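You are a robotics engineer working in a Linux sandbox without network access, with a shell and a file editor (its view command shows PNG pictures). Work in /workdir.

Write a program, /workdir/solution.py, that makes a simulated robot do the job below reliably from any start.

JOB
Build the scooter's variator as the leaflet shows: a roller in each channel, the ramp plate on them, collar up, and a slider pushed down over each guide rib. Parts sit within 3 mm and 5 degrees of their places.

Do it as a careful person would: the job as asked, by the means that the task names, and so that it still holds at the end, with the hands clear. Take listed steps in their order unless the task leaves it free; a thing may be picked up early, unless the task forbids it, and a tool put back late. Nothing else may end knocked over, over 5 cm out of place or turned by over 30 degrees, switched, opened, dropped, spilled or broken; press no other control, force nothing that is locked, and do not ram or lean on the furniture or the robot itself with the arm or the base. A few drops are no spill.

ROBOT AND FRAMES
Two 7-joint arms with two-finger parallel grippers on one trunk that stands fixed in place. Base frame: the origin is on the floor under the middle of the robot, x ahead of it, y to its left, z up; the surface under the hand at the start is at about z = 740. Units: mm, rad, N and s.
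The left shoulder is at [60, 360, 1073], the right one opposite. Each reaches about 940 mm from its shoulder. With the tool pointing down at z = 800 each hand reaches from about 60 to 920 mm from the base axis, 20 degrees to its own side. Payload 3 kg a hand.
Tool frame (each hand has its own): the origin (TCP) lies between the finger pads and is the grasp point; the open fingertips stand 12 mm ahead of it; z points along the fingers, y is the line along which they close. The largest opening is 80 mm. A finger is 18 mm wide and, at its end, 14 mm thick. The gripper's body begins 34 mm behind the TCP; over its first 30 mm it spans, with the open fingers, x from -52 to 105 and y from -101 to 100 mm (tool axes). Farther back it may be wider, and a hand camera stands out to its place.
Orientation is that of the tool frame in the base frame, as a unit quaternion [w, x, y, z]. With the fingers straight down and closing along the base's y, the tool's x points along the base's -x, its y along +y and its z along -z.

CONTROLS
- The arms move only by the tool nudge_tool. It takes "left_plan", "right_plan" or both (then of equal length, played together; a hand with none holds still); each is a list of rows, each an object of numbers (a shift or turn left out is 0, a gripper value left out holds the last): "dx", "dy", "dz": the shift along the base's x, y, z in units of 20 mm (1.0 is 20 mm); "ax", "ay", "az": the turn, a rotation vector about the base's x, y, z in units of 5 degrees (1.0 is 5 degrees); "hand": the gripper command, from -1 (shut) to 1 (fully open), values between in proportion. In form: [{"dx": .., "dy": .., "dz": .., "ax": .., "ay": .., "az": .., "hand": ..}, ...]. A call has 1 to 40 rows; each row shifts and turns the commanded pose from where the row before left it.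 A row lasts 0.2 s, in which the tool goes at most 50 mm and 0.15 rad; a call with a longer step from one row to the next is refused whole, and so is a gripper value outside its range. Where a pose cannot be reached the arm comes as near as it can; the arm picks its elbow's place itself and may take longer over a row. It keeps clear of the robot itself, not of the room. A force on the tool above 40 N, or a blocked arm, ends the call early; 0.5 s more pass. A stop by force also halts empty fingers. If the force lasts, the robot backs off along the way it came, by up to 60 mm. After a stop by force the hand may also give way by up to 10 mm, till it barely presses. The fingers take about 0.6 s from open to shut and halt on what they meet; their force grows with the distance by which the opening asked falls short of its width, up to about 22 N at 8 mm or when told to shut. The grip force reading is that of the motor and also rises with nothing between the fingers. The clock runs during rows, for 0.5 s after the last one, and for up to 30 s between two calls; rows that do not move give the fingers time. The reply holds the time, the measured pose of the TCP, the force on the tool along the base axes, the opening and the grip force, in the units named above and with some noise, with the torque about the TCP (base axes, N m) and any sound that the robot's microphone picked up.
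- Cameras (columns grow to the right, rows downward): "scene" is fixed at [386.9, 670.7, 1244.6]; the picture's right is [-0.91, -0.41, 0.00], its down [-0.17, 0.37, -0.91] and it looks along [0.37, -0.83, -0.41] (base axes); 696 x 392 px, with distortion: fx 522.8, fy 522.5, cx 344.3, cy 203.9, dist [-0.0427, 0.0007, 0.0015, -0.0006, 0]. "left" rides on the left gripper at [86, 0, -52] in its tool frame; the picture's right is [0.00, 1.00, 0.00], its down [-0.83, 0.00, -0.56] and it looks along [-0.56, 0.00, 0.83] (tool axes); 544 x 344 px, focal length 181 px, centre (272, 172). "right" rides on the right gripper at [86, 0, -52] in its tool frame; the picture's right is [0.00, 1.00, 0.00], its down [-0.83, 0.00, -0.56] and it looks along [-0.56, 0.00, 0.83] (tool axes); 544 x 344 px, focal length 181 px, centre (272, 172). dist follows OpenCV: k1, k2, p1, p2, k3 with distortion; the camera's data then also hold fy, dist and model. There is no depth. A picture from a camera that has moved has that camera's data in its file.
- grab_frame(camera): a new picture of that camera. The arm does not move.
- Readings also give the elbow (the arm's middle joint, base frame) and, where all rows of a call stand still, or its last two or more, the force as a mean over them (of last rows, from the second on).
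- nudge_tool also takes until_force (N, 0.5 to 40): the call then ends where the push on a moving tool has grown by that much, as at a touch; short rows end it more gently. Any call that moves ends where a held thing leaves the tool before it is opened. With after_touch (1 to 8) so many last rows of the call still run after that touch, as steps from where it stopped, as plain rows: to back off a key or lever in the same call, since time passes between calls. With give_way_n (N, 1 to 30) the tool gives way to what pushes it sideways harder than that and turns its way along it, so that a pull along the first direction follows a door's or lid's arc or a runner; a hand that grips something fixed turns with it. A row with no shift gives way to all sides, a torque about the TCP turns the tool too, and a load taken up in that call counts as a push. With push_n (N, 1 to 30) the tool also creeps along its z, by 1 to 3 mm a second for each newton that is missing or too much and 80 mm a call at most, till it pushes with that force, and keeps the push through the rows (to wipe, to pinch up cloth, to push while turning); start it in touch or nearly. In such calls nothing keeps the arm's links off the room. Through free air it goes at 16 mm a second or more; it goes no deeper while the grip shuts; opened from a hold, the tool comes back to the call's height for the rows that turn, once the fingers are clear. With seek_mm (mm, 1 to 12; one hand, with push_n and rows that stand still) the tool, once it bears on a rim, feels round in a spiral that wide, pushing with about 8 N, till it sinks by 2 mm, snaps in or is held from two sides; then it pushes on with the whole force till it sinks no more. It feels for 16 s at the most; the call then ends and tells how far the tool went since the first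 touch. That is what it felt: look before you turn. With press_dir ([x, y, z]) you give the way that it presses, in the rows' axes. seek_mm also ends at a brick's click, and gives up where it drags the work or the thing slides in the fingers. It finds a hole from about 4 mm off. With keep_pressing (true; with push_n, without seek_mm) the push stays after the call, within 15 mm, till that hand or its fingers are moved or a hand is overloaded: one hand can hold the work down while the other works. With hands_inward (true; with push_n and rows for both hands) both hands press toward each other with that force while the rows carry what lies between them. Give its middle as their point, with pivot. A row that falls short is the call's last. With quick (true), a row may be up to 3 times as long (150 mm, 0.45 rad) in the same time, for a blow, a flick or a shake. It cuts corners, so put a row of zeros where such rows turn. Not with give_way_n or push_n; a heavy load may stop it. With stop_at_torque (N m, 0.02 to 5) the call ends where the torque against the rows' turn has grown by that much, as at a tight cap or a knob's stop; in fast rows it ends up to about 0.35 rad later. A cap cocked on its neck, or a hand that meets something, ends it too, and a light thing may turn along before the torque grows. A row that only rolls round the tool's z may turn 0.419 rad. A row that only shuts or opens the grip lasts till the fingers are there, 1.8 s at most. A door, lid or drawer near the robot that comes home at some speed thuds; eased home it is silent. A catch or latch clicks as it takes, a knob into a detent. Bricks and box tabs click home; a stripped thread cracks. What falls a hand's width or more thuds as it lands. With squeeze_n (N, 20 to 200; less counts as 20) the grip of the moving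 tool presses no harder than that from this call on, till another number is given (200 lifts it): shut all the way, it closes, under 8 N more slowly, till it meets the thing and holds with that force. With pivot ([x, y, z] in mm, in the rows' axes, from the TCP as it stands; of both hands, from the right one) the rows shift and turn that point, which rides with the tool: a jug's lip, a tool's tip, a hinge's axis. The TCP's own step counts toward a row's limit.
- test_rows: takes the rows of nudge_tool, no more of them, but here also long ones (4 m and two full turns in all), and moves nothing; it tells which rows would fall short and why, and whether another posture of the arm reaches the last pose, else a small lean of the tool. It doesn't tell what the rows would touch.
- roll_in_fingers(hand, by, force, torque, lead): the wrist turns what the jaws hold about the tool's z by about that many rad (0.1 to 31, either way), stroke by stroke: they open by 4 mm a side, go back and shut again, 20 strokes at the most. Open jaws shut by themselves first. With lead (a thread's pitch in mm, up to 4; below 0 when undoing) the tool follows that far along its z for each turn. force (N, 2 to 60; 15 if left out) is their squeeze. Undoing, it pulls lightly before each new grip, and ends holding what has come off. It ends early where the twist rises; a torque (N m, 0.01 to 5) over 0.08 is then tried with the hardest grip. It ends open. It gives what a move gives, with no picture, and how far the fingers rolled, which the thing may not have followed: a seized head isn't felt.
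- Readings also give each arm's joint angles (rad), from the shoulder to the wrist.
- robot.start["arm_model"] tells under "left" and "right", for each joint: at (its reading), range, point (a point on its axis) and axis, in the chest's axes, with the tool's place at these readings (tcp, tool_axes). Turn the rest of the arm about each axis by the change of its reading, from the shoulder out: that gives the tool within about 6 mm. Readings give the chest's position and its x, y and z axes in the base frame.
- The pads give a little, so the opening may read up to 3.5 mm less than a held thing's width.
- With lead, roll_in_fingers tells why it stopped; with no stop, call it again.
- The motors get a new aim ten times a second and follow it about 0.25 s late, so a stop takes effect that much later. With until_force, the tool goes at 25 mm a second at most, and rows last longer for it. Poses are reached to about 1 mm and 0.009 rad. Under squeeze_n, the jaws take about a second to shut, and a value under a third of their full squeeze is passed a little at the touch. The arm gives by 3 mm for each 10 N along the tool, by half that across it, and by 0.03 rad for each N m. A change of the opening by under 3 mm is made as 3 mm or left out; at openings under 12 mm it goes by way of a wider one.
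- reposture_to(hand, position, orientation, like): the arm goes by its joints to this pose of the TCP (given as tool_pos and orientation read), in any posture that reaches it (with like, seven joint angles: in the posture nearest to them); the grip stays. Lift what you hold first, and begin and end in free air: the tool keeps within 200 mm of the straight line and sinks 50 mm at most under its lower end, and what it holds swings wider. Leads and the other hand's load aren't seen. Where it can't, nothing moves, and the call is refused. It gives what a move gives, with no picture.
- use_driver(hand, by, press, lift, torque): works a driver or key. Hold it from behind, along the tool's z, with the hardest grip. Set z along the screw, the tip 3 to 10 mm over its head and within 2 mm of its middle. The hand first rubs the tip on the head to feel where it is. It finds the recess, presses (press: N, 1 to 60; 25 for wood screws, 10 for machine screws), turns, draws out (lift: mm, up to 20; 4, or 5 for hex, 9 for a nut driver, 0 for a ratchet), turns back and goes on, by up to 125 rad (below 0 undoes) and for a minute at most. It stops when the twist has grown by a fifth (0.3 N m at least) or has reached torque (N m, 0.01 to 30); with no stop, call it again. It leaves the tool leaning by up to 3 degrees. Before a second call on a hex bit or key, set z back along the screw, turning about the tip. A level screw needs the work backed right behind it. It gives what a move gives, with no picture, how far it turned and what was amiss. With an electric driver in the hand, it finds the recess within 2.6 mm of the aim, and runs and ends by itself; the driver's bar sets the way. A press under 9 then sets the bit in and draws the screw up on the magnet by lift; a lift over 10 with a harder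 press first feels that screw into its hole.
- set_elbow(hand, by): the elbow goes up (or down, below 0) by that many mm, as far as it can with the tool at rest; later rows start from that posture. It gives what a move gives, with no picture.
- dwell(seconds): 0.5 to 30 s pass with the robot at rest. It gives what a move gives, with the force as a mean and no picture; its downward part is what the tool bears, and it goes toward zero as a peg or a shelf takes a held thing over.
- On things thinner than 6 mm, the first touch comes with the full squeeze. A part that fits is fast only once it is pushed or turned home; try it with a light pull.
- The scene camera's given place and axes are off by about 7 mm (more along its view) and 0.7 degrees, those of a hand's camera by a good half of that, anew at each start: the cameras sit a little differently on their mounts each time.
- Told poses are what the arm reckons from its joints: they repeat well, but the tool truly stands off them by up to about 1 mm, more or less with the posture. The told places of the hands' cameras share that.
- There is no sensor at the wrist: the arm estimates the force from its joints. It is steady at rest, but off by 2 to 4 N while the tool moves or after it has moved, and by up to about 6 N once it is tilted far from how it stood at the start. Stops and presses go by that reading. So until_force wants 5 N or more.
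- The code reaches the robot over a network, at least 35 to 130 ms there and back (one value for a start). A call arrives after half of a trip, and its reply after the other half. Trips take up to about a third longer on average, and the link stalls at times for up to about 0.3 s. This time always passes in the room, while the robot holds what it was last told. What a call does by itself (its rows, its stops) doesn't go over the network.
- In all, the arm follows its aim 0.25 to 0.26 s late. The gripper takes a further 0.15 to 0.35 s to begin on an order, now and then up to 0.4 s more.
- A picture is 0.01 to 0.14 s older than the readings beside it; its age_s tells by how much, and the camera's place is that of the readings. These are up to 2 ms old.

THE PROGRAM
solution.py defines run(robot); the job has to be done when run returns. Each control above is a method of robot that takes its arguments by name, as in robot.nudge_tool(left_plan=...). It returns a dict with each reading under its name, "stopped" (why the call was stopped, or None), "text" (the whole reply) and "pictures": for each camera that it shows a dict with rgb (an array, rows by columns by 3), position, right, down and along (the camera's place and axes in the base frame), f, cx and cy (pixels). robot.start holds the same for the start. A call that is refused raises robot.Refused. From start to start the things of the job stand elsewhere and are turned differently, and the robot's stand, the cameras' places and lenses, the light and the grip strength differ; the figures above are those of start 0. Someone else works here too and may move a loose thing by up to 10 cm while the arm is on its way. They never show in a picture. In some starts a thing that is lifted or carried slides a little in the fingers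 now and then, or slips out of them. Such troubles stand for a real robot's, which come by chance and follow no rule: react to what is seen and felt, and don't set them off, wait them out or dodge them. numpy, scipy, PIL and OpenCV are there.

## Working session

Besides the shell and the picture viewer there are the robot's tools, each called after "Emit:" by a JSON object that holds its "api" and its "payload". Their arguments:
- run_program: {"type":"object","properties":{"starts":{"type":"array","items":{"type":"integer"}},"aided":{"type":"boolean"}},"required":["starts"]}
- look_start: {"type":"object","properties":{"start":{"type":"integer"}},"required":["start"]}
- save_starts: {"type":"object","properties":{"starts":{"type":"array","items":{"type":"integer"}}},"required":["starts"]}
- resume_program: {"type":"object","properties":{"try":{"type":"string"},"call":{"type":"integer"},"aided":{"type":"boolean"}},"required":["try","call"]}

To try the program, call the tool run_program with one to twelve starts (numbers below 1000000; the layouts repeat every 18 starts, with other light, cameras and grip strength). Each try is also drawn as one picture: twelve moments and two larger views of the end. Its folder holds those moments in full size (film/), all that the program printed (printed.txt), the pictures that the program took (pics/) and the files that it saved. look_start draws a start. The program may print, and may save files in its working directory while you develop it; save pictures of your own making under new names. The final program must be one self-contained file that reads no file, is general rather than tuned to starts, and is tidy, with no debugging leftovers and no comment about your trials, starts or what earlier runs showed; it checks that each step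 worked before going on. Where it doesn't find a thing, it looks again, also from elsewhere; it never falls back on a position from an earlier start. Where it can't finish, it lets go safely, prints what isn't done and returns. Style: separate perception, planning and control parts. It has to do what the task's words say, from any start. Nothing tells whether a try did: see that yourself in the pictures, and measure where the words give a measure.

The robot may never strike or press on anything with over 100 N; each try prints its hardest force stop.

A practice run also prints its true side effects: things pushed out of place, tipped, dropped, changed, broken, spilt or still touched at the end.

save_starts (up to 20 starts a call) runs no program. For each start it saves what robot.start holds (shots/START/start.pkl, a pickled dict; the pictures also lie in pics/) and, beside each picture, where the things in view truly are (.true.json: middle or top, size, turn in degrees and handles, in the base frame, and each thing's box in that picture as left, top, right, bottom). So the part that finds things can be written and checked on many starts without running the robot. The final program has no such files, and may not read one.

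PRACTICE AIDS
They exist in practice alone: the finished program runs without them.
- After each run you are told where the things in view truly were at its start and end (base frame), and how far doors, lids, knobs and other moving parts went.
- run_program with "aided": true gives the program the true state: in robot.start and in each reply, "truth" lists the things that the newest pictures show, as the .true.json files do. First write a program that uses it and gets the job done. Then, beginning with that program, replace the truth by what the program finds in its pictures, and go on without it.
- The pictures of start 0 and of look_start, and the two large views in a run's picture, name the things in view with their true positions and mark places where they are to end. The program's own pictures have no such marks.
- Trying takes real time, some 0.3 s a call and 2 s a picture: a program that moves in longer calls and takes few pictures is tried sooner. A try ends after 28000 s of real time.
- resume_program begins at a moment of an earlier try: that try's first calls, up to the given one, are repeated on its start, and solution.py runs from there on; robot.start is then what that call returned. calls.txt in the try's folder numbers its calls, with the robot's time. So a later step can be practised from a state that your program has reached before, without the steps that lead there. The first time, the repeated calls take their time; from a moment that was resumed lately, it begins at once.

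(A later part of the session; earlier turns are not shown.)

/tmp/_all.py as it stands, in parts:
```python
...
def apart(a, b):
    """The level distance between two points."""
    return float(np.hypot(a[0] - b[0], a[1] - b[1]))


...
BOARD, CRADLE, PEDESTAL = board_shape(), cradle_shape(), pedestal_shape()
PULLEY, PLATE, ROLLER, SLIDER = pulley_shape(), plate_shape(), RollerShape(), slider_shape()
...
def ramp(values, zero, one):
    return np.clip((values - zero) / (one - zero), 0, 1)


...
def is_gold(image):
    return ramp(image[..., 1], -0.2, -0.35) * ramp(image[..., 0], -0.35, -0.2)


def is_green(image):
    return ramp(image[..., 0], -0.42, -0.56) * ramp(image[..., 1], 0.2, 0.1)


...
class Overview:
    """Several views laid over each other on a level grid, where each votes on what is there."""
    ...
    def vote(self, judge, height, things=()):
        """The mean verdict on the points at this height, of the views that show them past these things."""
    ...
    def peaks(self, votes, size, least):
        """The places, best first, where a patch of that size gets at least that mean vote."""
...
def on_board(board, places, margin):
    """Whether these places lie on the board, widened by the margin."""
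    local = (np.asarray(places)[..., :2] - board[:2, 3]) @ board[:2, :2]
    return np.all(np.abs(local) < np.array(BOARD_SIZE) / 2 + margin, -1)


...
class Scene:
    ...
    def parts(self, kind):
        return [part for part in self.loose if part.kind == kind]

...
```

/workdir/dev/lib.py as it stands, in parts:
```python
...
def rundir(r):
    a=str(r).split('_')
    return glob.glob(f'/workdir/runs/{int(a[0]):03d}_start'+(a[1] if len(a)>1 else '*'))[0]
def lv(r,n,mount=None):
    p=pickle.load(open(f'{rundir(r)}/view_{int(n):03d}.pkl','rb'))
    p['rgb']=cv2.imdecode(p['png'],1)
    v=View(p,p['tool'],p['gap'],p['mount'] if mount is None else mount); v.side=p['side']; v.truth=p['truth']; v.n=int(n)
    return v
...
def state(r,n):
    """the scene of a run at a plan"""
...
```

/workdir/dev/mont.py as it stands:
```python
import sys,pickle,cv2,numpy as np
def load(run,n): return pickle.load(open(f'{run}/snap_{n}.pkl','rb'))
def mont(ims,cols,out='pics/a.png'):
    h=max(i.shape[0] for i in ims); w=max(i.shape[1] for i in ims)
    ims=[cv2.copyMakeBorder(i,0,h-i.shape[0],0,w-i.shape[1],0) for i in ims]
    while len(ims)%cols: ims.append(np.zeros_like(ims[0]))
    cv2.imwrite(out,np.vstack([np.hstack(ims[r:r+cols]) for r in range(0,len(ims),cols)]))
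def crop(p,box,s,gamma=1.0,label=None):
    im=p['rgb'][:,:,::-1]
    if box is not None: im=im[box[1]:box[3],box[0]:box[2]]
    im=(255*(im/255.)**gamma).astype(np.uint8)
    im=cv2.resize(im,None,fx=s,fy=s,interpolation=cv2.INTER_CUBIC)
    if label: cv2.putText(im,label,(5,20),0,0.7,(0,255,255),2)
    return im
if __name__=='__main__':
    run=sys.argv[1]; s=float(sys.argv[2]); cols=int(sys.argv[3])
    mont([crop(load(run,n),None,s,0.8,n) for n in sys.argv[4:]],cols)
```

View /tmp/a.png

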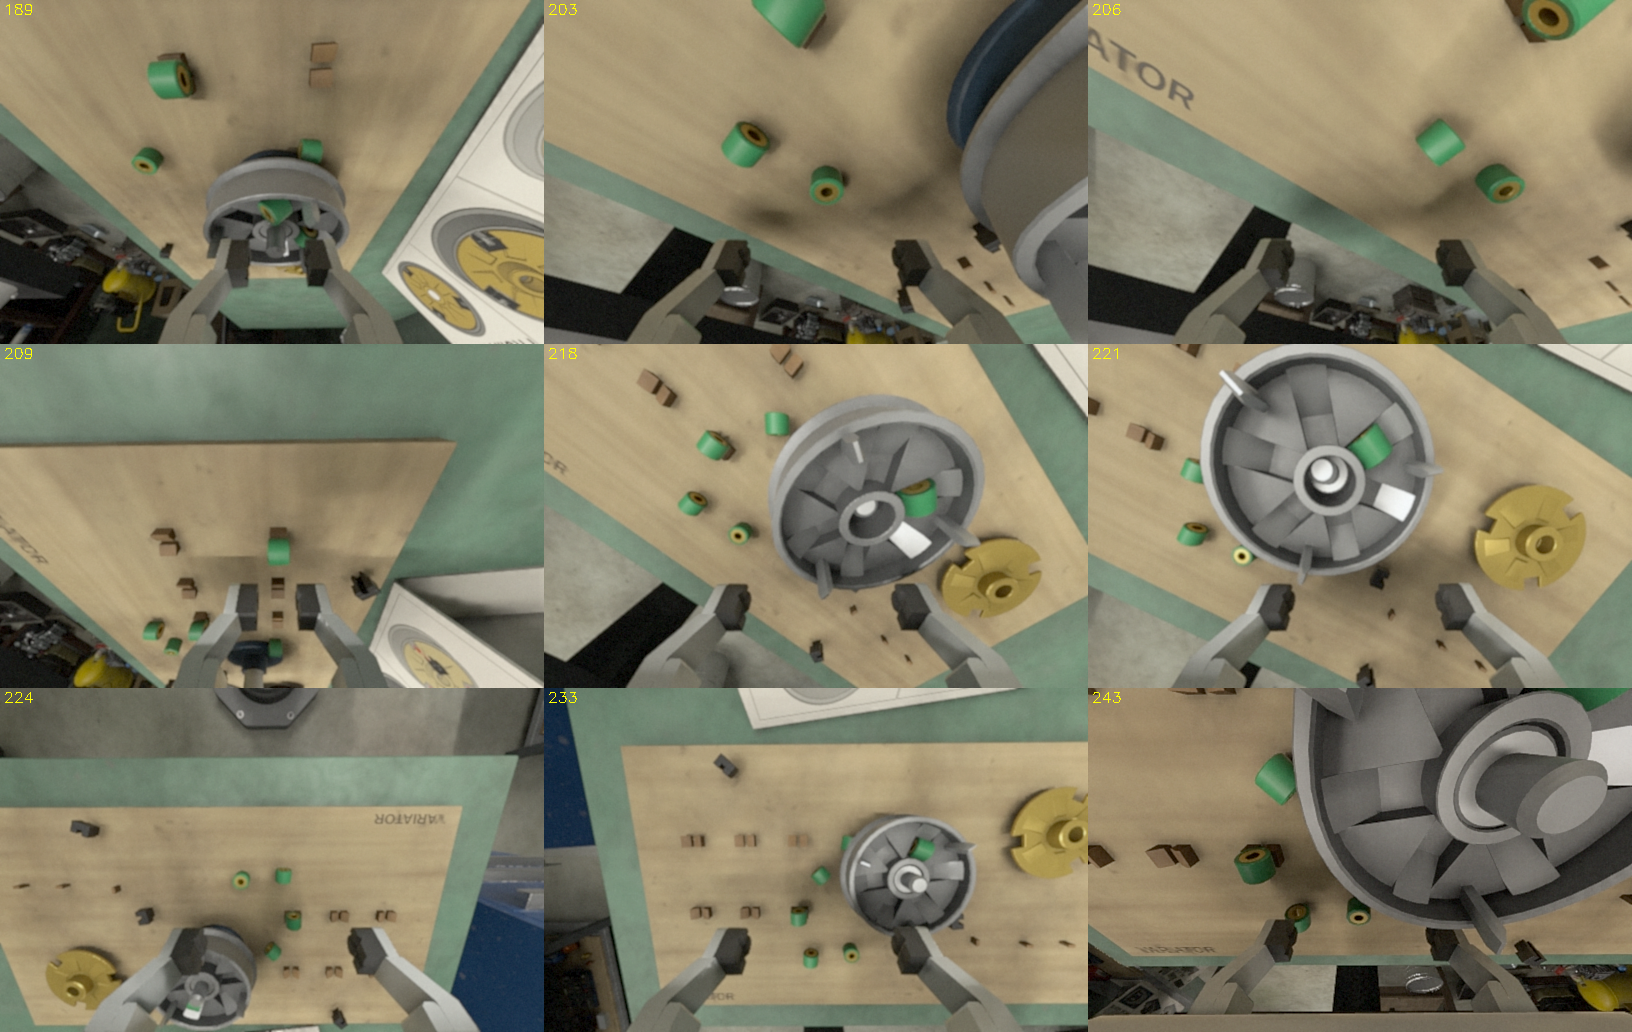

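```bash
cd /workdir/dev && grep -n "^find_loose\|^take_stock truth" ../runs/020_start3/trace.txt | cut -c1-420 | head -40
```

```text
24:find_loose [('p', [804, -215, 765], 0), ('r', [799, 155, 770], 0), ('r', [719, 45, 770], 0), ('r', [719, 99, 770], 0), ('r', [797, -10, 765], 0), ('s', [615, -166, 764], 0), ('s', [870, 110, 764], 0), ('s', [713, -123, 764], 0)] (5.5s)
77:take_stock truth [('r', [799, 155, 768]), ('r', [791, -65, 798]), ('r', [796, -9, 763]), ('r', [745, -64, 802]), ('r', [719, 100, 768]), ('r', [719, 45, 768]), ('p', [804, -215, 771]), ('s', [870, 110, 762]), ('s', [713, -123, 762]), ('s', [615, -167, 762])] loose [('p', [804, -215, 765]), ('r', [799, 154, 770]), ('r', [720, 44, 769]), ('r', [719, 99, 769]), ('r', [798, -11, 764]), ('s', [616, -167, 764]), ('s', [
140:find_loose [('p', [804, -215, 765], 1), ('r', [799, 154, 770], 1), ('r', [798, -11, 764], 1), ('r', [720, 44, 769], 1), ('s', [871, 109, 765], 1), ('s', [713, -124, 764], 1), ('s', [616, -167, 764], 1)] (8.6s)
167:find_loose [('p', [804, -215, 765], 1), ('r', [799, 154, 770], 1), ('r', [720, 44, 769], 1), ('r', [798, -11, 764], 1), ('s', [713, -124, 764], 1), ('s', [871, 109, 765], 1), ('s', [616, -167, 764], 1)] (7.6s)
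194:find_loose [('p', [804, -215, 765], 1), ('r', [720, 44, 769], 1), ('r', [799, 154, 770], 1), ('r', [798, -11, 764], 1), ('s', [871, 109, 765], 1), ('s', [616, -167, 764], 1), ('s', [713, -124, 764], 1)] (6.4s)
197:take_stock truth [('r', [799, 155, 768]), ('r', [792, -63, 798]), ('r', [796, -9, 763]), ('r', [672, -13, 761]), ('r', [770, -23, 802]), ('r', [719, 45, 768]), ('p', [804, -215, 771]), ('s', [870, 110, 762]), ('s', [713, -123, 762]), ('s', [615, -167, 762])] loose [('p', [804, -215, 765]), ('r', [720, 44, 769]), ('r', [799, 154, 770]), ('r', [798, -11, 764]), ('s', [871, 109, 765]), ('s', [616, -167, 764]), ('s',
260:find_loose [('p', [804, -215, 765], 1), ('r', [668, 31, 764], 1), ('r', [765, 19, 764], 0), ('r', [798, -11, 764], 1), ('r', [720, 44, 769], 1), ('s', [871, 109, 765], 1), ('s', [713, -124, 764], 1), ('s', [616, -167, 764], 1)] (8.7s)
294:find_loose [('p', [804, -215, 765], 1), ('r', [668, 31, 764], 1), ('r', [720, 44, 769], 1), ('r', [765, 20, 765], 1), ('r', [798, -11, 764], 1), ('s', [713, -124, 764], 1), ('s', [871, 109, 765], 1)] (7.4s)
324:find_loose [('p', [804, -215, 765], 1), ('r', [668, 31, 764], 1), ('r', [720, 44, 769], 1), ('r', [765, 20, 765], 1), ('r', [798, -11, 764], 1), ('s', [871, 109, 765], 1), ('s', [616, -168, 764], 0), ('s', [713, -124, 764], 1)] (6.4s)
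332:take_stock truth [('r', [764, 19, 763]), ('r', [795, -62, 798]), ('r', [797, -11, 763]), ('r', [673, -15, 761]), ('r', [667, 31, 763]), ('r', [720, 43, 768]), ('p', [805, -217, 771]), ('s', [871, 108, 762]), ('s', [714, -125, 762]), ('s', [616, -168, 762])] loose [('p', [804, -215, 765]), ('r', [668, 31, 764]), ('r', [720, 44, 769]), ('r', [765, 20, 765]), ('r', [798, -11, 764]), ('s', [871, 109, 765]), ('s', [61
375:find_loose [('p', [804, -215, 765], 1), ('r', [668, 31, 764], 1), ('r', [752, -9, 764], 0), ('r', [798, -11, 764], 1), ('r', [720, 44, 769], 1), ('s', [871, 109, 765], 1), ('s', [713, -124, 764], 1), ('s', [616, -168, 763], 1)] (9.0s)
410:find_loose [('p', [804, -215, 765], 1), ('r', [668, 31, 764], 1), ('r', [720, 44, 769], 1), ('r', [752, -9, 764], 1), ('r', [798, -11, 764], 1), ('s', [713, -124, 764], 1), ('s', [871, 109, 765], 1)] (6.9s)
439:find_loose [('p', [804, -215, 765], 1), ('r', [668, 31, 764], 1), ('r', [720, 44, 769], 1), ('r', [752, -9, 764], 1), ('r', [798, -11, 764], 1), ('s', [871, 109, 765], 1), ('s', [616, -168, 764], 0), ('s', [713, -124, 764], 1)] (6.1s)
447:take_stock truth [('r', [751, -9, 763]), ('r', [795, -62, 798]), ('r', [797, -11, 763]), ('r', [673, -15, 761]), ('r', [667, 31, 763]), ('r', [720, 43, 768]), ('p', [805, -217, 771]), ('s', [871, 108, 762]), ('s', [714, -125, 762]), ('s', [616, -168, 762])] loose [('p', [804, -215, 765]), ('r', [668, 31, 764]), ('r', [720, 44, 769]), ('r', [752, -9, 764]), ('r', [798, -11, 764]), ('s', [871, 109, 765]), ('s', [61
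489:find_loose [('p', [804, -215, 765], 1), ('r', [798, -11, 764], 1), ('r', [752, -9, 764], 1), ('r', [720, 44, 769], 1), ('s', [871, 109, 765], 1), ('s', [713, -124, 764], 1), ('s', [617, -169, 764], 1)] (8.0s)
516:find_loose [('p', [804, -215, 765], 1), ('r', [720, 44, 769], 1), ('r', [752, -9, 764], 1), ('r', [798, -11, 764], 1), ('s', [713, -124, 764], 1), ('s', [871, 109, 765], 1)] (6.6s)
544:find_loose [('p', [804, -215, 765], 1), ('r', [720, 44, 769], 1), ('r', [798, -11, 764], 1), ('r', [752, -9, 764], 1), ('s', [871, 109, 765], 1), ('s', [616, -168, 764], 0), ('s', [713, -124, 764], 1)] (5.8s)
552:take_stock truth [('r', [751, -9, 763]), ('r', [795, -62, 798]), ('r', [797, -11, 763]), ('r', [673, -15, 761]), ('r', [744, -43, 802]), ('r', [720, 43, 768]), ('p', [805, -217, 771]), ('s', [871, 108, 762]), ('s', [714, -125, 762]), ('s', [616, -168, 762])] loose [('p', [804, -215, 765]), ('r', [720, 44, 769]), ('r', [798, -11, 764]), ('r', [752, -9, 764]), ('s', [871, 109, 765]), ('s', [617, -169, 764]), ('s', 
654:find_loose [('p', [804, -215, 765], 1), ('r', [624, -7, 764], 0), ('r', [798, -11, 764], 1), ('r', [752, -9, 764], 1), ('s', [871, 109, 765], 1), ('s', [713, -124, 764], 1), ('s', [617, -169, 764], 1)] (9.1s)
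689:find_loose [('p', [804, -215, 765], 1), ('r', [625, -6, 765], 1), ('r', [752, -9, 764], 1), ('r', [798, -11, 764], 1), ('s', [713, -124, 764], 1), ('s', [871, 109, 765], 1)] (8.9s)
719:find_loose [('p', [804, -215, 765], 1), ('r', [625, -6, 765], 1), ('r', [798, -11, 764], 1), ('r', [752, -9, 764], 1), ('s', [616, -168, 764], 0), ('s', [871, 109, 765], 1), ('s', [713, -124, 764], 1)] (8.7s)
727:take_stock truth [('r', [751, -9, 763]), ('r', [795, -62, 798]), ('r', [797, -11, 763]), ('r', [604, -12, 761]), ('r', [624, -6, 763]), ('r', [747, -41, 798]), ('p', [805, -217, 771]), ('s', [871, 108, 762]), ('s', [714, -125, 762]), ('s', [616, -168, 762])] loose [('p', [804, -215, 765]), ('r', [625, -6, 765]), ('r', [798, -11, 764]), ('r', [752, -9, 764]), ('s', [616, -168, 763]), ('s', [871, 109, 765]), ('s', 
868:find_loose [('p', [804, -215, 765], 1), ('s', [713, -124, 764], 1), ('s', [871, 109, 765], 1), ('s', [616, -168, 763], 1)] (9.1s)
896:find_loose [('p', [804, -215, 765], 1), ('s', [871, 109, 765], 1), ('s', [616, -168, 763], 1)] (7.1s)
925:find_loose [('p', [804, -215, 765], 1), ('s', [871, 109, 765], 1), ('s', [616, -168, 763], 1), ('s', [714, -125, 764], 0)] (6.8s)
933:take_stock truth [('r', [766, -26, 798]), ('r', [795, -62, 798]), ('r', [750, -68, 798]), ('r', [607, -12, 761]), ('r', [775, -78, 798]), ('r', [746, -42, 798]), ('p', [805, -217, 771]), ('s', [871, 108, 762]), ('s', [714, -125, 762]), ('s', [616, -168, 762])] loose [('p', [804, -215, 765]), ('s', [871, 109, 765]), ('s', [616, -168, 763]), ('s', [715, -126, 764])] seated [('roller', 0), ('roller', 1), ('roller', 
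963:find_loose [('p', [804, -215, 765], 1), ('s', [871, 109, 765], 1), ('s', [715, -126, 764], 1), ('s', [616, -168, 763], 1)] (9.6s)
991:find_loose [('p', [804, -215, 765], 1), ('s', [715, -126, 764], 1), ('s', [871, 109, 765], 1)] (7.7s)
1021:find_loose [('p', [804, -215, 765], 1), ('s', [871, 109, 765], 1), ('s', [616, -168, 764], 0), ('s', [715, -126, 764], 1)] (5.5s)
1029:take_stock truth [('r', [766, -26, 798]), ('r', [795, -62, 798]), ('r', [750, -68, 798]), ('r', [607, -12, 761]), ('r', [775, -78, 798]), ('r', [746, -42, 798]), ('p', [805, -217, 771]), ('s', [871, 108, 762]), ('s', [714, -125, 762]), ('s', [616, -168, 762])] loose [('p', [804, -215, 765]), ('s', [871, 109, 765]), ('s', [617, -168, 764]), ('s', [715, -126, 764])] seated [('roller', 0), ('roller', 1), ('roller',
1058:find_loose [('p', [804, -215, 765], 1), ('s', [871, 109, 765], 1), ('s', [617, -168, 764], 1), ('s', [715, -126, 764], 1)] (7.5s)
1086:find_loose [('p', [804, -215, 765], 1), ('s', [715, -126, 764], 1), ('s', [871, 109, 765], 1), ('s', [617, -168, 764], 1)] (6.1s)
1114:find_loose [('p', [804, -215, 765], 1), ('s', [617, -168, 764], 1), ('s', [871, 109, 765], 1), ('s', [715, -126, 764], 1)] (5.8s)
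1117:take_stock truth [('r', [766, -26, 798]), ('r', [795, -62, 798]), ('r', [750, -68, 798]), ('r', [607, -12, 761]), ('r', [775, -78, 798]), ('r', [746, -42, 798]), ('p', [805, -217, 771]), ('s', [871, 108, 762]), ('s', [714, -125, 762]), ('s', [616, -168, 762])] loose [('p', [804, -215, 765]), ('s', [617, -168, 764]), ('s', [871, 109, 765]), ('s', [715, -126, 764])] seated [('roller', 0), ('roller', 1), ('roller',
1146:find_loose [('p', [804, -215, 765], 1), ('s', [871, 109, 765], 1), ('s', [715, -126, 764], 1), ('s', [617, -168, 764], 1)] (7.2s)
1174:find_loose [('p', [804, -215, 765], 1), ('s', [715, -126, 764], 1), ('s', [871, 109, 765], 1)] (6.0s)
1204:find_loose [('p', [804, -215, 765], 1), ('s', [616, -168, 764], 0), ('s', [871, 109, 765], 1), ('s', [715, -126, 764], 1)] (5.2s)
1212:take_stock truth [('r', [766, -26, 798]), ('r', [795, -62, 798]), ('r', [750, -68, 798]), ('r', [607, -12, 761]), ('r', [775, -78, 798]), ('r', [746, -42, 798]), ('p', [805, -217, 771]), ('s', [871, 108, 762]), ('s', [714, -125, 762]), ('s', [616, -168, 762])] loose [('p', [804, -215, 765]), ('s', [617, -168, 764]), ('s', [871, 109, 765]), ('s', [715, -126, 764])] seated [('roller', 0), ('roller', 1), ('roller',
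```

```bash
cd /workdir/dev && cat > t20.py <<'E'
from lib import *
import re
def surveys(r):
    """(view numbers, truth) of each survey in a run's trace"""
    L=open(rundir(r)+'/trace.txt').read().split('\n'); looks=[]; out=[]
    for l in L:
        m=re.match(r'  #(\d+) look',l)
        if m: looks.append(int(m.group(1)))
        if l.startswith('find_loose'): out.append(looks[-6:])
    return out
def truth_of(V):
    T={}
    for v in V:
        for t in v.truth:
            if 'centre' in t: T.setdefault((t['name'],tuple(np.round(np.array(t['centre'])/3))),t)
    return list(T.values())
if __name__=='__main__':
    sc=state(20,79)
    for S in surveys(20)[1:17]:
        V=[lv(20,n) for n in S]
        T=[t for t in truth_of(V) if 'roller' in t['name'] and t['centre'][2]<790]
        ov=Overview(V,sc.board,sc.board[:2,3],(300,560)); level=sc.board[2,3]
        beside=sc.open_places*(np.linalg.norm(ov.places-sc.pulley[:2,3],axis=-1)>PEDESTAL_R) if 0 else sc.open_places*(np.linalg.norm(ov.places-sc.pulley[:2,3],axis=-1)>38)
        screens=[(PULLEY,sc.pulley),(PLATE,sc.parts('plate')[0].pose)]
        print(S[0],[t['centre'] for t in T])
        for name,j,h in (('g12',is_green,12),('g8',is_green,8)):
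            votes=np.maximum(ov.vote(j,level+h,screens)*on_board(sc.board,ov.places,6),ov.vote(j,level+h-14,screens+[(BOARD,sc.board)]))
            print('   ',name,[(np.round(p).astype(int).tolist(),round(m,2),'' if any(apart(p,t['centre'])<6 for t in T) else 'X') for p,m in ov.peaks(votes*beside,12,0.08)[:9]],flush=True)
E
timeout 560 python -u t20.py
```

```text
119 [[799.0, 155.0, 768.0], [796.0, -9.0, 763.0], [672.0, -13.0, 761.0], [719.0, 45.0, 768.0]]
    g12 [([800, -9], 0.86, ''), ([800, 154], 0.79, ''), ([720, 45], 0.7, ''), ([936, -425], 0.43, 'X'), ([921, -431], 0.37, 'X'), ([669, -479], 0.33, 'X'), ([902, -399], 0.29, 'X'), ([671, -495], 0.29, 'X'), ([941, -393], 0.28, 'X')]
    g8 [([800, 156], 0.72, ''), ([801, -11], 0.69, ''), ([720, 45], 0.51, ''), ([938, -429], 0.43, 'X'), ([924, -438], 0.37, 'X'), ([674, -12], 0.36, ''), ([671, -485], 0.34, 'X'), ([669, -501], 0.29, 'X'), ([903, -404], 0.29, 'X')]
144 [[799.0, 155.0, 768.0], [796.0, -9.0, 763.0], [672.0, -13.0, 761.0], [719.0, 45.0, 768.0]]
    g12 [([798, 156], 0.87, ''), ([797, -6], 0.8, ''), ([719, 45], 0.73, ''), ([941, -432], 0.27, 'X'), ([923, -609], 0.27, 'X'), ([923, -438], 0.24, 'X'), ([587, -576], 0.23, 'X'), ([804, 171], 0.22, 'X'), ([722, -566], 0.21, 'X')]
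    g8 [([795, -8], 0.84, ''), ([798, 159], 0.81, ''), ([720, 46], 0.55, ''), ([674, -17], 0.28, ''), ([944, -435], 0.27, 'X'), ([927, -438], 0.25, 'X'), ([585, -581], 0.23, 'X'), ([723, -570], 0.22, 'X'), ([615, -597], 0.21, 'X')]
169 [[799.0, 155.0, 768.0], [796.0, -9.0, 763.0], [672.0, -13.0, 761.0], [719.0, 45.0, 768.0]]
    g12 [([723, 46], 0.91, ''), ([800, 154], 0.76, ''), ([797, -3], 0.75, ''), ([933, -428], 0.4, 'X'), ([920, -437], 0.33, 'X'), ([605, -591], 0.32, 'X'), ([950, -426], 0.29, 'X'), ([723, -561], 0.29, 'X'), ([671, -486], 0.28, 'X')]
    g8 [([723, 46], 0.82, ''), ([798, -8], 0.75, ''), ([800, 156], 0.65, ''), ([935, -432], 0.4, 'X'), ([672, -15], 0.33, ''), ([921, -441], 0.33, 'X'), ([600, -597], 0.33, 'X'), ([725, -567], 0.3, 'X'), ([951, -431], 0.3, 'X')]
224 [[764.0, 19.0, 763.0], [797.0, -11.0, 763.0], [673.0, -15.0, 761.0], [667.0, 31.0, 763.0], [720.0, 43.0, 768.0]]
    g12 [([668, 31], 0.9, ''), ([764, 19], 0.9, ''), ([801, -12], 0.87, ''), ([722, 43], 0.72, ''), ([936, -426], 0.43, 'X'), ([920, -429], 0.4, 'X'), ([669, -480], 0.36, 'X'), ([920, -399], 0.31, 'X'), ([684, -474], 0.3, 'X')]
    g8 [([764, 19], 0.82, ''), ([668, 31], 0.79, ''), ([801, -9], 0.7, ''), ([722, 43], 0.53, ''), ([939, -431], 0.44, 'X'), ([921, -435], 0.4, 'X'), ([807, -24], 0.37, 'X'), ([672, -486], 0.37, 'X'), ([675, -14], 0.35, '')]
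256 [[764.0, 19.0, 763.0], [797.0, -11.0, 763.0], [673.0, -15.0, 761.0], [667.0, 31.0, 763.0], [720.0, 43.0, 768.0]]
    g12 [([668, 31], 0.92, ''), ([765, 18], 0.89, ''), ([798, -8], 0.8, ''), ([720, 43], 0.73, ''), ([944, -432], 0.29, 'X'), ([921, -438], 0.28, 'X'), ([585, -575], 0.23, 'X'), ([672, -24], 0.23, 'X'), ([725, -564], 0.21, 'X')]
    g8 [([797, -9], 0.85, ''), ([668, 31], 0.84, ''), ([765, 16], 0.79, ''), ([722, 45], 0.56, ''), ([674, -18], 0.3, ''), ([924, -440], 0.29, 'X'), ([945, -434], 0.29, 'X'), ([585, -579], 0.23, 'X'), ([729, -569], 0.23, 'X')]
282 [[764.0, 19.0, 763.0], [797.0, -11.0, 763.0], [673.0, -15.0, 761.0], [667.0, 31.0, 763.0], [720.0, 43.0, 768.0]]
    g12 [([668, 31], 0.92, ''), ([723, 45], 0.9, ''), ([764, 19], 0.86, ''), ([800, -6], 0.76, ''), ([936, -428], 0.38, 'X'), ([927, -441], 0.34, 'X'), ([608, -588], 0.33, 'X'), ([912, -434], 0.28, 'X'), ([671, -485], 0.28, 'X')]
    g8 [([668, 31], 0.85, ''), ([725, 45], 0.8, ''), ([800, -9], 0.79, ''), ([764, 19], 0.71, ''), ([939, -431], 0.39, 'X'), ([929, -444], 0.34, 'X'), ([603, -594], 0.34, 'X'), ([675, -17], 0.33, ''), ([914, -437], 0.29, 'X')]
324 [[751.0, -9.0, 763.0], [797.0, -11.0, 763.0], [673.0, -15.0, 761.0], [667.0, 31.0, 763.0], [720.0, 43.0, 768.0]]
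    g12 [([668, 31], 0.9, ''), ([801, -11], 0.87, ''), ([749, -3], 0.73, 'X'), ([722, 43], 0.73, ''), ([936, -423], 0.43, 'X'), ([923, -434], 0.39, 'X'), ([671, -479], 0.33, 'X'), ([672, -497], 0.29, 'X'), ([686, -473], 0.29, 'X')]
    g8 [([668, 31], 0.79, ''), ([803, -12], 0.71, ''), ([750, -5], 0.71, ''), ([722, 43], 0.52, ''), ([938, -428], 0.43, 'X'), ([926, -440], 0.39, 'X'), ([675, -14], 0.35, ''), ([674, -485], 0.35, 'X'), ([909, -437], 0.3, 'X')]
357 [[751.0, -9.0, 763.0], [797.0, -11.0, 763.0], [673.0, -15.0, 761.0], [667.0, 31.0, 763.0], [720.0, 43.0, 768.0]]
    g12 [([668, 31], 0.92, ''), ([798, -8], 0.81, ''), ([720, 43], 0.74, ''), ([749, -5], 0.53, ''), ([942, -431], 0.3, 'X'), ([921, -438], 0.28, 'X'), ([584, -578], 0.25, 'X'), ([615, -597], 0.25, 'X'), ([672, -24], 0.23, 'X')]
    g8 [([797, -9], 0.83, ''), ([668, 31], 0.83, ''), ([750, -6], 0.59, ''), ([722, 45], 0.56, ''), ([674, -20], 0.3, ''), ([923, -441], 0.29, 'X'), ([947, -432], 0.29, 'X'), ([612, -609], 0.28, 'X'), ([582, -582], 0.26, 'X')]
382 [[751.0, -9.0, 763.0], [797.0, -11.0, 763.0], [673.0, -15.0, 761.0], [667.0, 31.0, 763.0], [720.0, 43.0, 768.0]]
    g12 [([668, 31], 0.92, ''), ([725, 43], 0.9, ''), ([800, -6], 0.73, ''), ([747, -6], 0.67, ''), ([938, -428], 0.36, 'X'), ([921, -435], 0.33, 'X'), ([723, -561], 0.27, 'X'), ([674, -482], 0.27, 'X'), ([885, -540], 0.25, 'X')]
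    g8 [([668, 31], 0.86, ''), ([725, 45], 0.79, ''), ([800, -9], 0.77, ''), ([746, -9], 0.67, ''), ([941, -431], 0.36, 'X'), ([675, -17], 0.34, ''), ([923, -440], 0.33, 'X'), ([725, -567], 0.29, 'X'), ([674, -488], 0.28, 'X')]
424 [[751.0, -9.0, 763.0], [797.0, -11.0, 763.0], [673.0, -15.0, 761.0], [720.0, 43.0, 768.0]]
    g12 [([801, -11], 0.86, ''), ([749, -3], 0.74, 'X'), ([722, 43], 0.71, ''), ([936, -423], 0.44, 'X'), ([923, -432], 0.39, 'X'), ([669, -479], 0.35, 'X'), ([920, -399], 0.32, 'X'), ([902, -401], 0.31, 'X'), ([936, -398], 0.3, 'X')]
    g8 [([750, -5], 0.69, ''), ([803, -11], 0.69, ''), ([722, 43], 0.51, ''), ([939, -428], 0.44, 'X'), ([926, -437], 0.39, 'X'), ([671, -485], 0.36, 'X'), ([675, -14], 0.35, ''), ([921, -404], 0.32, 'X'), ([903, -405], 0.31, 'X')]
449 [[751.0, -9.0, 763.0], [797.0, -11.0, 763.0], [673.0, -15.0, 761.0], [720.0, 43.0, 768.0]]
    g12 [([798, -8], 0.8, ''), ([720, 43], 0.73, ''), ([749, -3], 0.56, 'X'), ([939, -434], 0.28, 'X'), ([920, -438], 0.26, 'X'), ([672, -24], 0.25, 'X'), ([723, -566], 0.23, 'X'), ([585, -572], 0.2, 'X'), ([671, -488], 0.2, 'X')]
    g8 [([797, -9], 0.84, ''), ([750, -6], 0.57, ''), ([722, 45], 0.56, ''), ([674, -18], 0.32, ''), ([924, -441], 0.28, 'X'), ([942, -435], 0.27, 'X'), ([725, -570], 0.23, 'X'), ([671, -492], 0.2, 'X'), ([585, -578], 0.2, 'X')]
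474 [[751.0, -9.0, 763.0], [797.0, -11.0, 763.0], [673.0, -15.0, 761.0], [720.0, 43.0, 768.0]]
    g12 [([725, 43], 0.89, ''), ([800, -6], 0.8, ''), ([747, -5], 0.72, ''), ([933, -429], 0.4, 'X'), ([924, -443], 0.32, 'X'), ([611, -590], 0.31, 'X'), ([948, -423], 0.31, 'X'), ([911, -434], 0.27, 'X'), ([669, -486], 0.26, 'X')]
    g8 [([725, 45], 0.79, ''), ([800, -9], 0.77, ''), ([747, -8], 0.68, ''), ([935, -434], 0.4, 'X'), ([675, -15], 0.34, ''), ([926, -447], 0.32, 'X'), ([606, -596], 0.32, 'X'), ([950, -428], 0.32, 'X'), ([914, -435], 0.28, 'X')]
573 [[751.0, -9.0, 763.0], [797.0, -11.0, 763.0], [604.0, -12.0, 761.0], [624.0, -6.0, 763.0]]
    g12 [([624, -6], 0.91, ''), ([801, -11], 0.84, ''), ([749, -5], 0.75, ''), ([936, -425], 0.45, 'X'), ([920, -432], 0.37, 'X'), ([671, -479], 0.34, 'X'), ([923, -401], 0.31, 'X'), ([903, -399], 0.3, 'X'), ([939, -395], 0.29, 'X')]
    g8 [([624, -6], 0.82, ''), ([750, -5], 0.72, ''), ([801, -9], 0.69, ''), ([939, -429], 0.45, 'X'), ([921, -437], 0.37, 'X'), ([671, -485], 0.35, 'X'), ([609, -12], 0.34, ''), ([807, -24], 0.31, 'X'), ([924, -405], 0.31, 'X')]
606 [[751.0, -9.0, 763.0], [797.0, -11.0, 763.0], [604.0, -12.0, 761.0], [624.0, -6.0, 763.0]]
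    g12 [([624, -6], 0.91, ''), ([798, -8], 0.8, ''), ([747, -5], 0.52, ''), ([941, -434], 0.3, 'X'), ([920, -438], 0.27, 'X'), ([617, -597], 0.25, 'X'), ([587, -576], 0.24, 'X'), ([972, -510], 0.24, 'X'), ([605, -20], 0.23, 'X')]
    g8 [([623, -6], 0.83, ''), ([797, -9], 0.8, ''), ([750, -6], 0.55, ''), ([944, -435], 0.3, 'X'), ([927, -438], 0.3, 'X'), ([614, -603], 0.28, 'X'), ([608, -12], 0.26, ''), ([585, -581], 0.25, 'X'), ([974, -515], 0.24, 'X')]
632 [[751.0, -9.0, 763.0], [797.0, -11.0, 763.0], [604.0, -12.0, 761.0], [624.0, -6.0, 763.0]]
    g12 [([623, -6], 0.92, ''), ([800, -6], 0.74, ''), ([747, -5], 0.7, ''), ([929, -431], 0.36, 'X'), ([944, -425], 0.32, 'X'), ([608, -587], 0.32, 'X'), ([725, -558], 0.27, 'X'), ([912, -434], 0.26, 'X'), ([669, -485], 0.26, 'X')]
    g8 [([623, -6], 0.85, ''), ([800, -9], 0.76, ''), ([746, -9], 0.65, ''), ([608, -12], 0.38, ''), ([933, -434], 0.36, 'X'), ([603, -593], 0.32, 'X'), ([950, -431], 0.29, 'X'), ([918, -440], 0.29, 'X'), ([725, -564], 0.29, 'X')]
765 [[607.0, -12.0, 761.0]]
    g12 [([936, -426], 0.41, 'X'), ([921, -432], 0.32, 'X'), ([669, -480], 0.31, 'X'), ([684, -474], 0.28, 'X'), ([902, -399], 0.27, 'X'), ([923, -401], 0.26, 'X'), ([669, -497], 0.26, 'X'), ([834, -446], 0.24, 'X'), ([912, -323], 0.23, 'X')]
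    g8 [([938, -432], 0.42, 'X'), ([923, -438], 0.32, 'X'), ([678, -483], 0.32, 'X'), ([611, -12], 0.29, ''), ([663, -489], 0.28, 'X'), ([903, -404], 0.27, 'X'), ([924, -405], 0.27, 'X'), ([833, -453], 0.24, 'X'), ([915, -326], 0.23, 'X')]
```

```bash
cd /workdir/dev && cat > t21.py <<'E'
from t20 import *
sc=state(20,79)
def green2(im): return ramp(im[...,0],-0.5,-0.65)*ramp(im[...,1],0.2,0.1)
def both(im): return np.maximum(is_green(im),is_gold(im))
def both2(im): return np.maximum(green2(im),is_gold(im))
for S in [surveys(20)[i] for i in (1,2,3,7,8,13,14,16,17,18)]:
    V=[lv(20,n) for n in S]
    T=[t for t in truth_of(V) if 'roller' in t['name'] and t['centre'][2]<790]
    ov=Overview(V,sc.board,sc.board[:2,3],(300,560)); level=sc.board[2,3]
    beside=sc.open_places*(np.linalg.norm(ov.places-sc.pulley[:2,3],axis=-1)>38)
    screens=[(PULLEY,sc.pulley),(PLATE,sc.parts('plate')[0].pose)]
    print(S[0],[t['centre'] for t in T])
    for name,j,h,med in (('both',both,12,1),('both2',both2,12,0),('both2 10',both2,10,1)):
        votes=np.maximum(ov.vote(j,level+h,screens)*on_board(sc.board,ov.places,6),ov.vote(j,level+h-14,screens+[(BOARD,sc.board)]))
        if med: votes=votes-cv2.medianBlur(np.uint8(votes*255),33)/255
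        print('   ',name,' '.join('%s%.2f%s'%(np.round(p).astype(int).tolist(),m,'' if any(apart(p,t['centre'])<7 for t in T) else 'X') for p,m in ov.peaks(np.float32(votes*beside),12,0.08)[:8]),flush=True)
E
timeout 560 python -u t21.py
```

```text
119 [[799.0, 155.0, 768.0], [796.0, -9.0, 763.0], [672.0, -13.0, 761.0], [719.0, 45.0, 768.0]]
    both [800, 154]0.93 [719, 45]0.89 [798, -9]0.89 [672, -14]0.70 [783, -3]0.49X [941, -428]0.29X [942, -390]0.27X [926, -437]0.24X
    both2 [800, 154]0.88 [717, 45]0.84 [798, -9]0.83 [672, -14]0.67 [783, -3]0.49X [753, -96]0.22X [731, 36]0.21X [726, 58]0.19X
    both2 10 [800, 154]0.89 [797, -9]0.82 [719, 45]0.81 [674, -14]0.66 [783, 0]0.26X [755, -96]0.23X [806, -23]0.20X [713, 30]0.18X
144 [[799.0, 155.0, 768.0], [796.0, -9.0, 763.0], [672.0, -13.0, 761.0], [719.0, 45.0, 768.0]]
    both [798, 156]0.94 [722, 45]0.91 [797, -6]0.81 [672, -14]0.61 [786, -99]0.28X [924, -609]0.27X [815, -60]0.24X [804, 171]0.23X
    both2 [722, 45]0.88 [798, 156]0.85 [797, -6]0.77 [672, -14]0.59 [786, -99]0.28X [815, -60]0.24X [801, 139]0.22X [807, 169]0.20X
    both2 10 [723, 45]0.87 [798, 157]0.84 [797, -8]0.78 [672, -15]0.58 [788, -98]0.29X [800, 141]0.27X [815, -57]0.25X [708, 51]0.25X
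169 [[799.0, 155.0, 768.0], [796.0, -9.0, 763.0], [672.0, -13.0, 761.0], [719.0, 45.0, 768.0]]
    both [722, 46]0.93 [798, 156]0.93 [794, -5]0.85 [672, -12]0.66 [605, -591]0.32X [716, 31]0.28X [813, -69]0.27X [621, -588]0.24X
    both2 [722, 45]0.90 [798, 154]0.89 [794, -5]0.83 [672, -12]0.63 [813, -69]0.27X [716, 30]0.21X [722, 61]0.18X [812, 163]0.17X
    both2 10 [795, -6]0.91 [798, 156]0.90 [723, 46]0.87 [672, -12]0.63 [813, -68]0.28X [717, 31]0.26X [813, 162]0.19X [786, -261]0.19X
324 [[751.0, -9.0, 763.0], [797.0, -11.0, 763.0], [673.0, -15.0, 761.0], [667.0, 31.0, 763.0], [720.0, 43.0, 768.0]]
    both [668, 31]0.93 [720, 43]0.90 [800, -11]0.89 [749, -3]0.73 [674, -15]0.70 [786, -2]0.56X [939, -429]0.32X [924, -437]0.29X
    both2 [668, 31]0.90 [719, 43]0.85 [800, -9]0.84 [749, -3]0.69 [674, -15]0.67 [785, -3]0.54X [732, 34]0.20X [728, 57]0.17X
    both2 10 [669, 30]0.89 [720, 43]0.81 [800, -11]0.81 [750, -5]0.72 [674, -15]0.66 [785, -5]0.40X [726, 58]0.18X [714, 28]0.18X
357 [[751.0, -9.0, 763.0], [797.0, -11.0, 763.0], [673.0, -15.0, 761.0], [667.0, 31.0, 763.0], [720.0, 43.0, 768.0]]
    both [668, 31]0.94 [723, 43]0.92 [798, -8]0.81 [674, -17]0.63 [749, -3]0.56 [816, -60]0.34X [584, -578]0.25X [617, -599]0.24X
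    both2 [668, 31]0.91 [723, 43]0.89 [798, -8]0.77 [674, -15]0.60 [749, -3]0.53 [816, -60]0.34X [810, -20]0.24X [786, -101]0.19X
    both2 10 [668, 31]0.90 [725, 43]0.88 [797, -8]0.80 [674, -17]0.60 [750, -5]0.56 [816, -59]0.36X [809, -20]0.26X [710, 49]0.25X
573 [[751.0, -9.0, 763.0], [797.0, -11.0, 763.0], [604.0, -12.0, 761.0], [624.0, -6.0, 763.0]]
    both [624, -6]0.94 [800, -11]0.88 [749, -5]0.76 [605, -14]0.62 [786, -2]0.53X [942, -428]0.30X [942, -389]0.27X [924, -440]0.22X
    both2 [624, -6]0.88 [800, -9]0.82 [749, -5]0.72 [605, -14]0.60 [785, -3]0.49X [605, 3]0.15X [639, 0]0.13X [747, -96]0.13X
    both2 10 [624, -6]0.88 [797, -9]0.82 [750, -5]0.72 [605, -14]0.60 [806, -23]0.26X [782, -3]0.21X [605, 3]0.13X [749, -96]0.12X
606 [[751.0, -9.0, 763.0], [797.0, -11.0, 763.0], [604.0, -12.0, 761.0], [624.0, -6.0, 763.0]]
    both [624, -6]0.95 [798, -8]0.80 [605, -15]0.58 [749, -5]0.55 [816, -62]0.27X [617, -597]0.25X [587, -576]0.24X [971, -512]0.23X
    both2 [624, -6]0.84 [798, -8]0.77 [605, -15]0.55 [749, -5]0.52 [816, -62]0.27X [764, 1]0.21X [810, -20]0.19X [639, -12]0.17X
    both2 10 [624, -6]0.83 [798, -8]0.77 [605, -15]0.58 [750, -5]0.57 [816, -60]0.29X [804, -263]0.21X [807, -21]0.20X [801, -95]0.17X
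765 [[607.0, -12.0, 761.0]]
    both [608, -14]0.64 [936, -429]0.36X [921, -435]0.25X [668, -497]0.22X [942, -392]0.21X [900, -399]0.21X [912, -323]0.20X [749, -96]0.19X
    both2 [608, -14]0.62 [749, -96]0.19X [608, 3]0.14X [717, 133]0.08X
    both2 10 [608, -14]0.62 [750, -96]0.20X [608, 3]0.12X [719, 136]0.11X [800, 82]0.09X [678, -257]0.08X
790 [[607.0, -12.0, 761.0]]
    both [608, -15]0.55 [795, -96]0.26X [587, -575]0.23X [804, -263]0.21X [618, -597]0.20X [816, -62]0.20X [927, -609]0.18X [975, -512]0.18X
    both2 [608, -15]0.52 [795, -96]0.26X [804, -263]0.21X [816, -62]0.20X [752, -101]0.16X [801, 135]0.12X [719, 135]0.12X [801, 82]0.11X
    both2 10 [608, -15]0.55 [795, -95]0.27X [804, -263]0.23X [816, -59]0.20X [753, -101]0.14X [720, 138]0.14X [800, 138]0.14X [720, 84]0.11X
815 [[607.0, -12.0, 761.0]]
    both [608, -14]0.54 [606, -590]0.32X [723, -561]0.21X [812, -74]0.20X [968, -503]0.20X [911, -609]0.20X [605, -573]0.19X [606, -548]0.19X
    both2 [608, -14]0.50 [812, -74]0.20X [717, 27]0.17X [689, 273]0.16X [789, -261]0.14X [608, 3]0.13X [623, -20]0.10X [839, -228]0.09X
    both2 10 [608, -14]0.51 [812, -72]0.19X [717, 28]0.16X [788, -261]0.13X [719, 139]0.12X [801, 139]0.11X [608, 3]0.11X [689, 274]0.11X
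```

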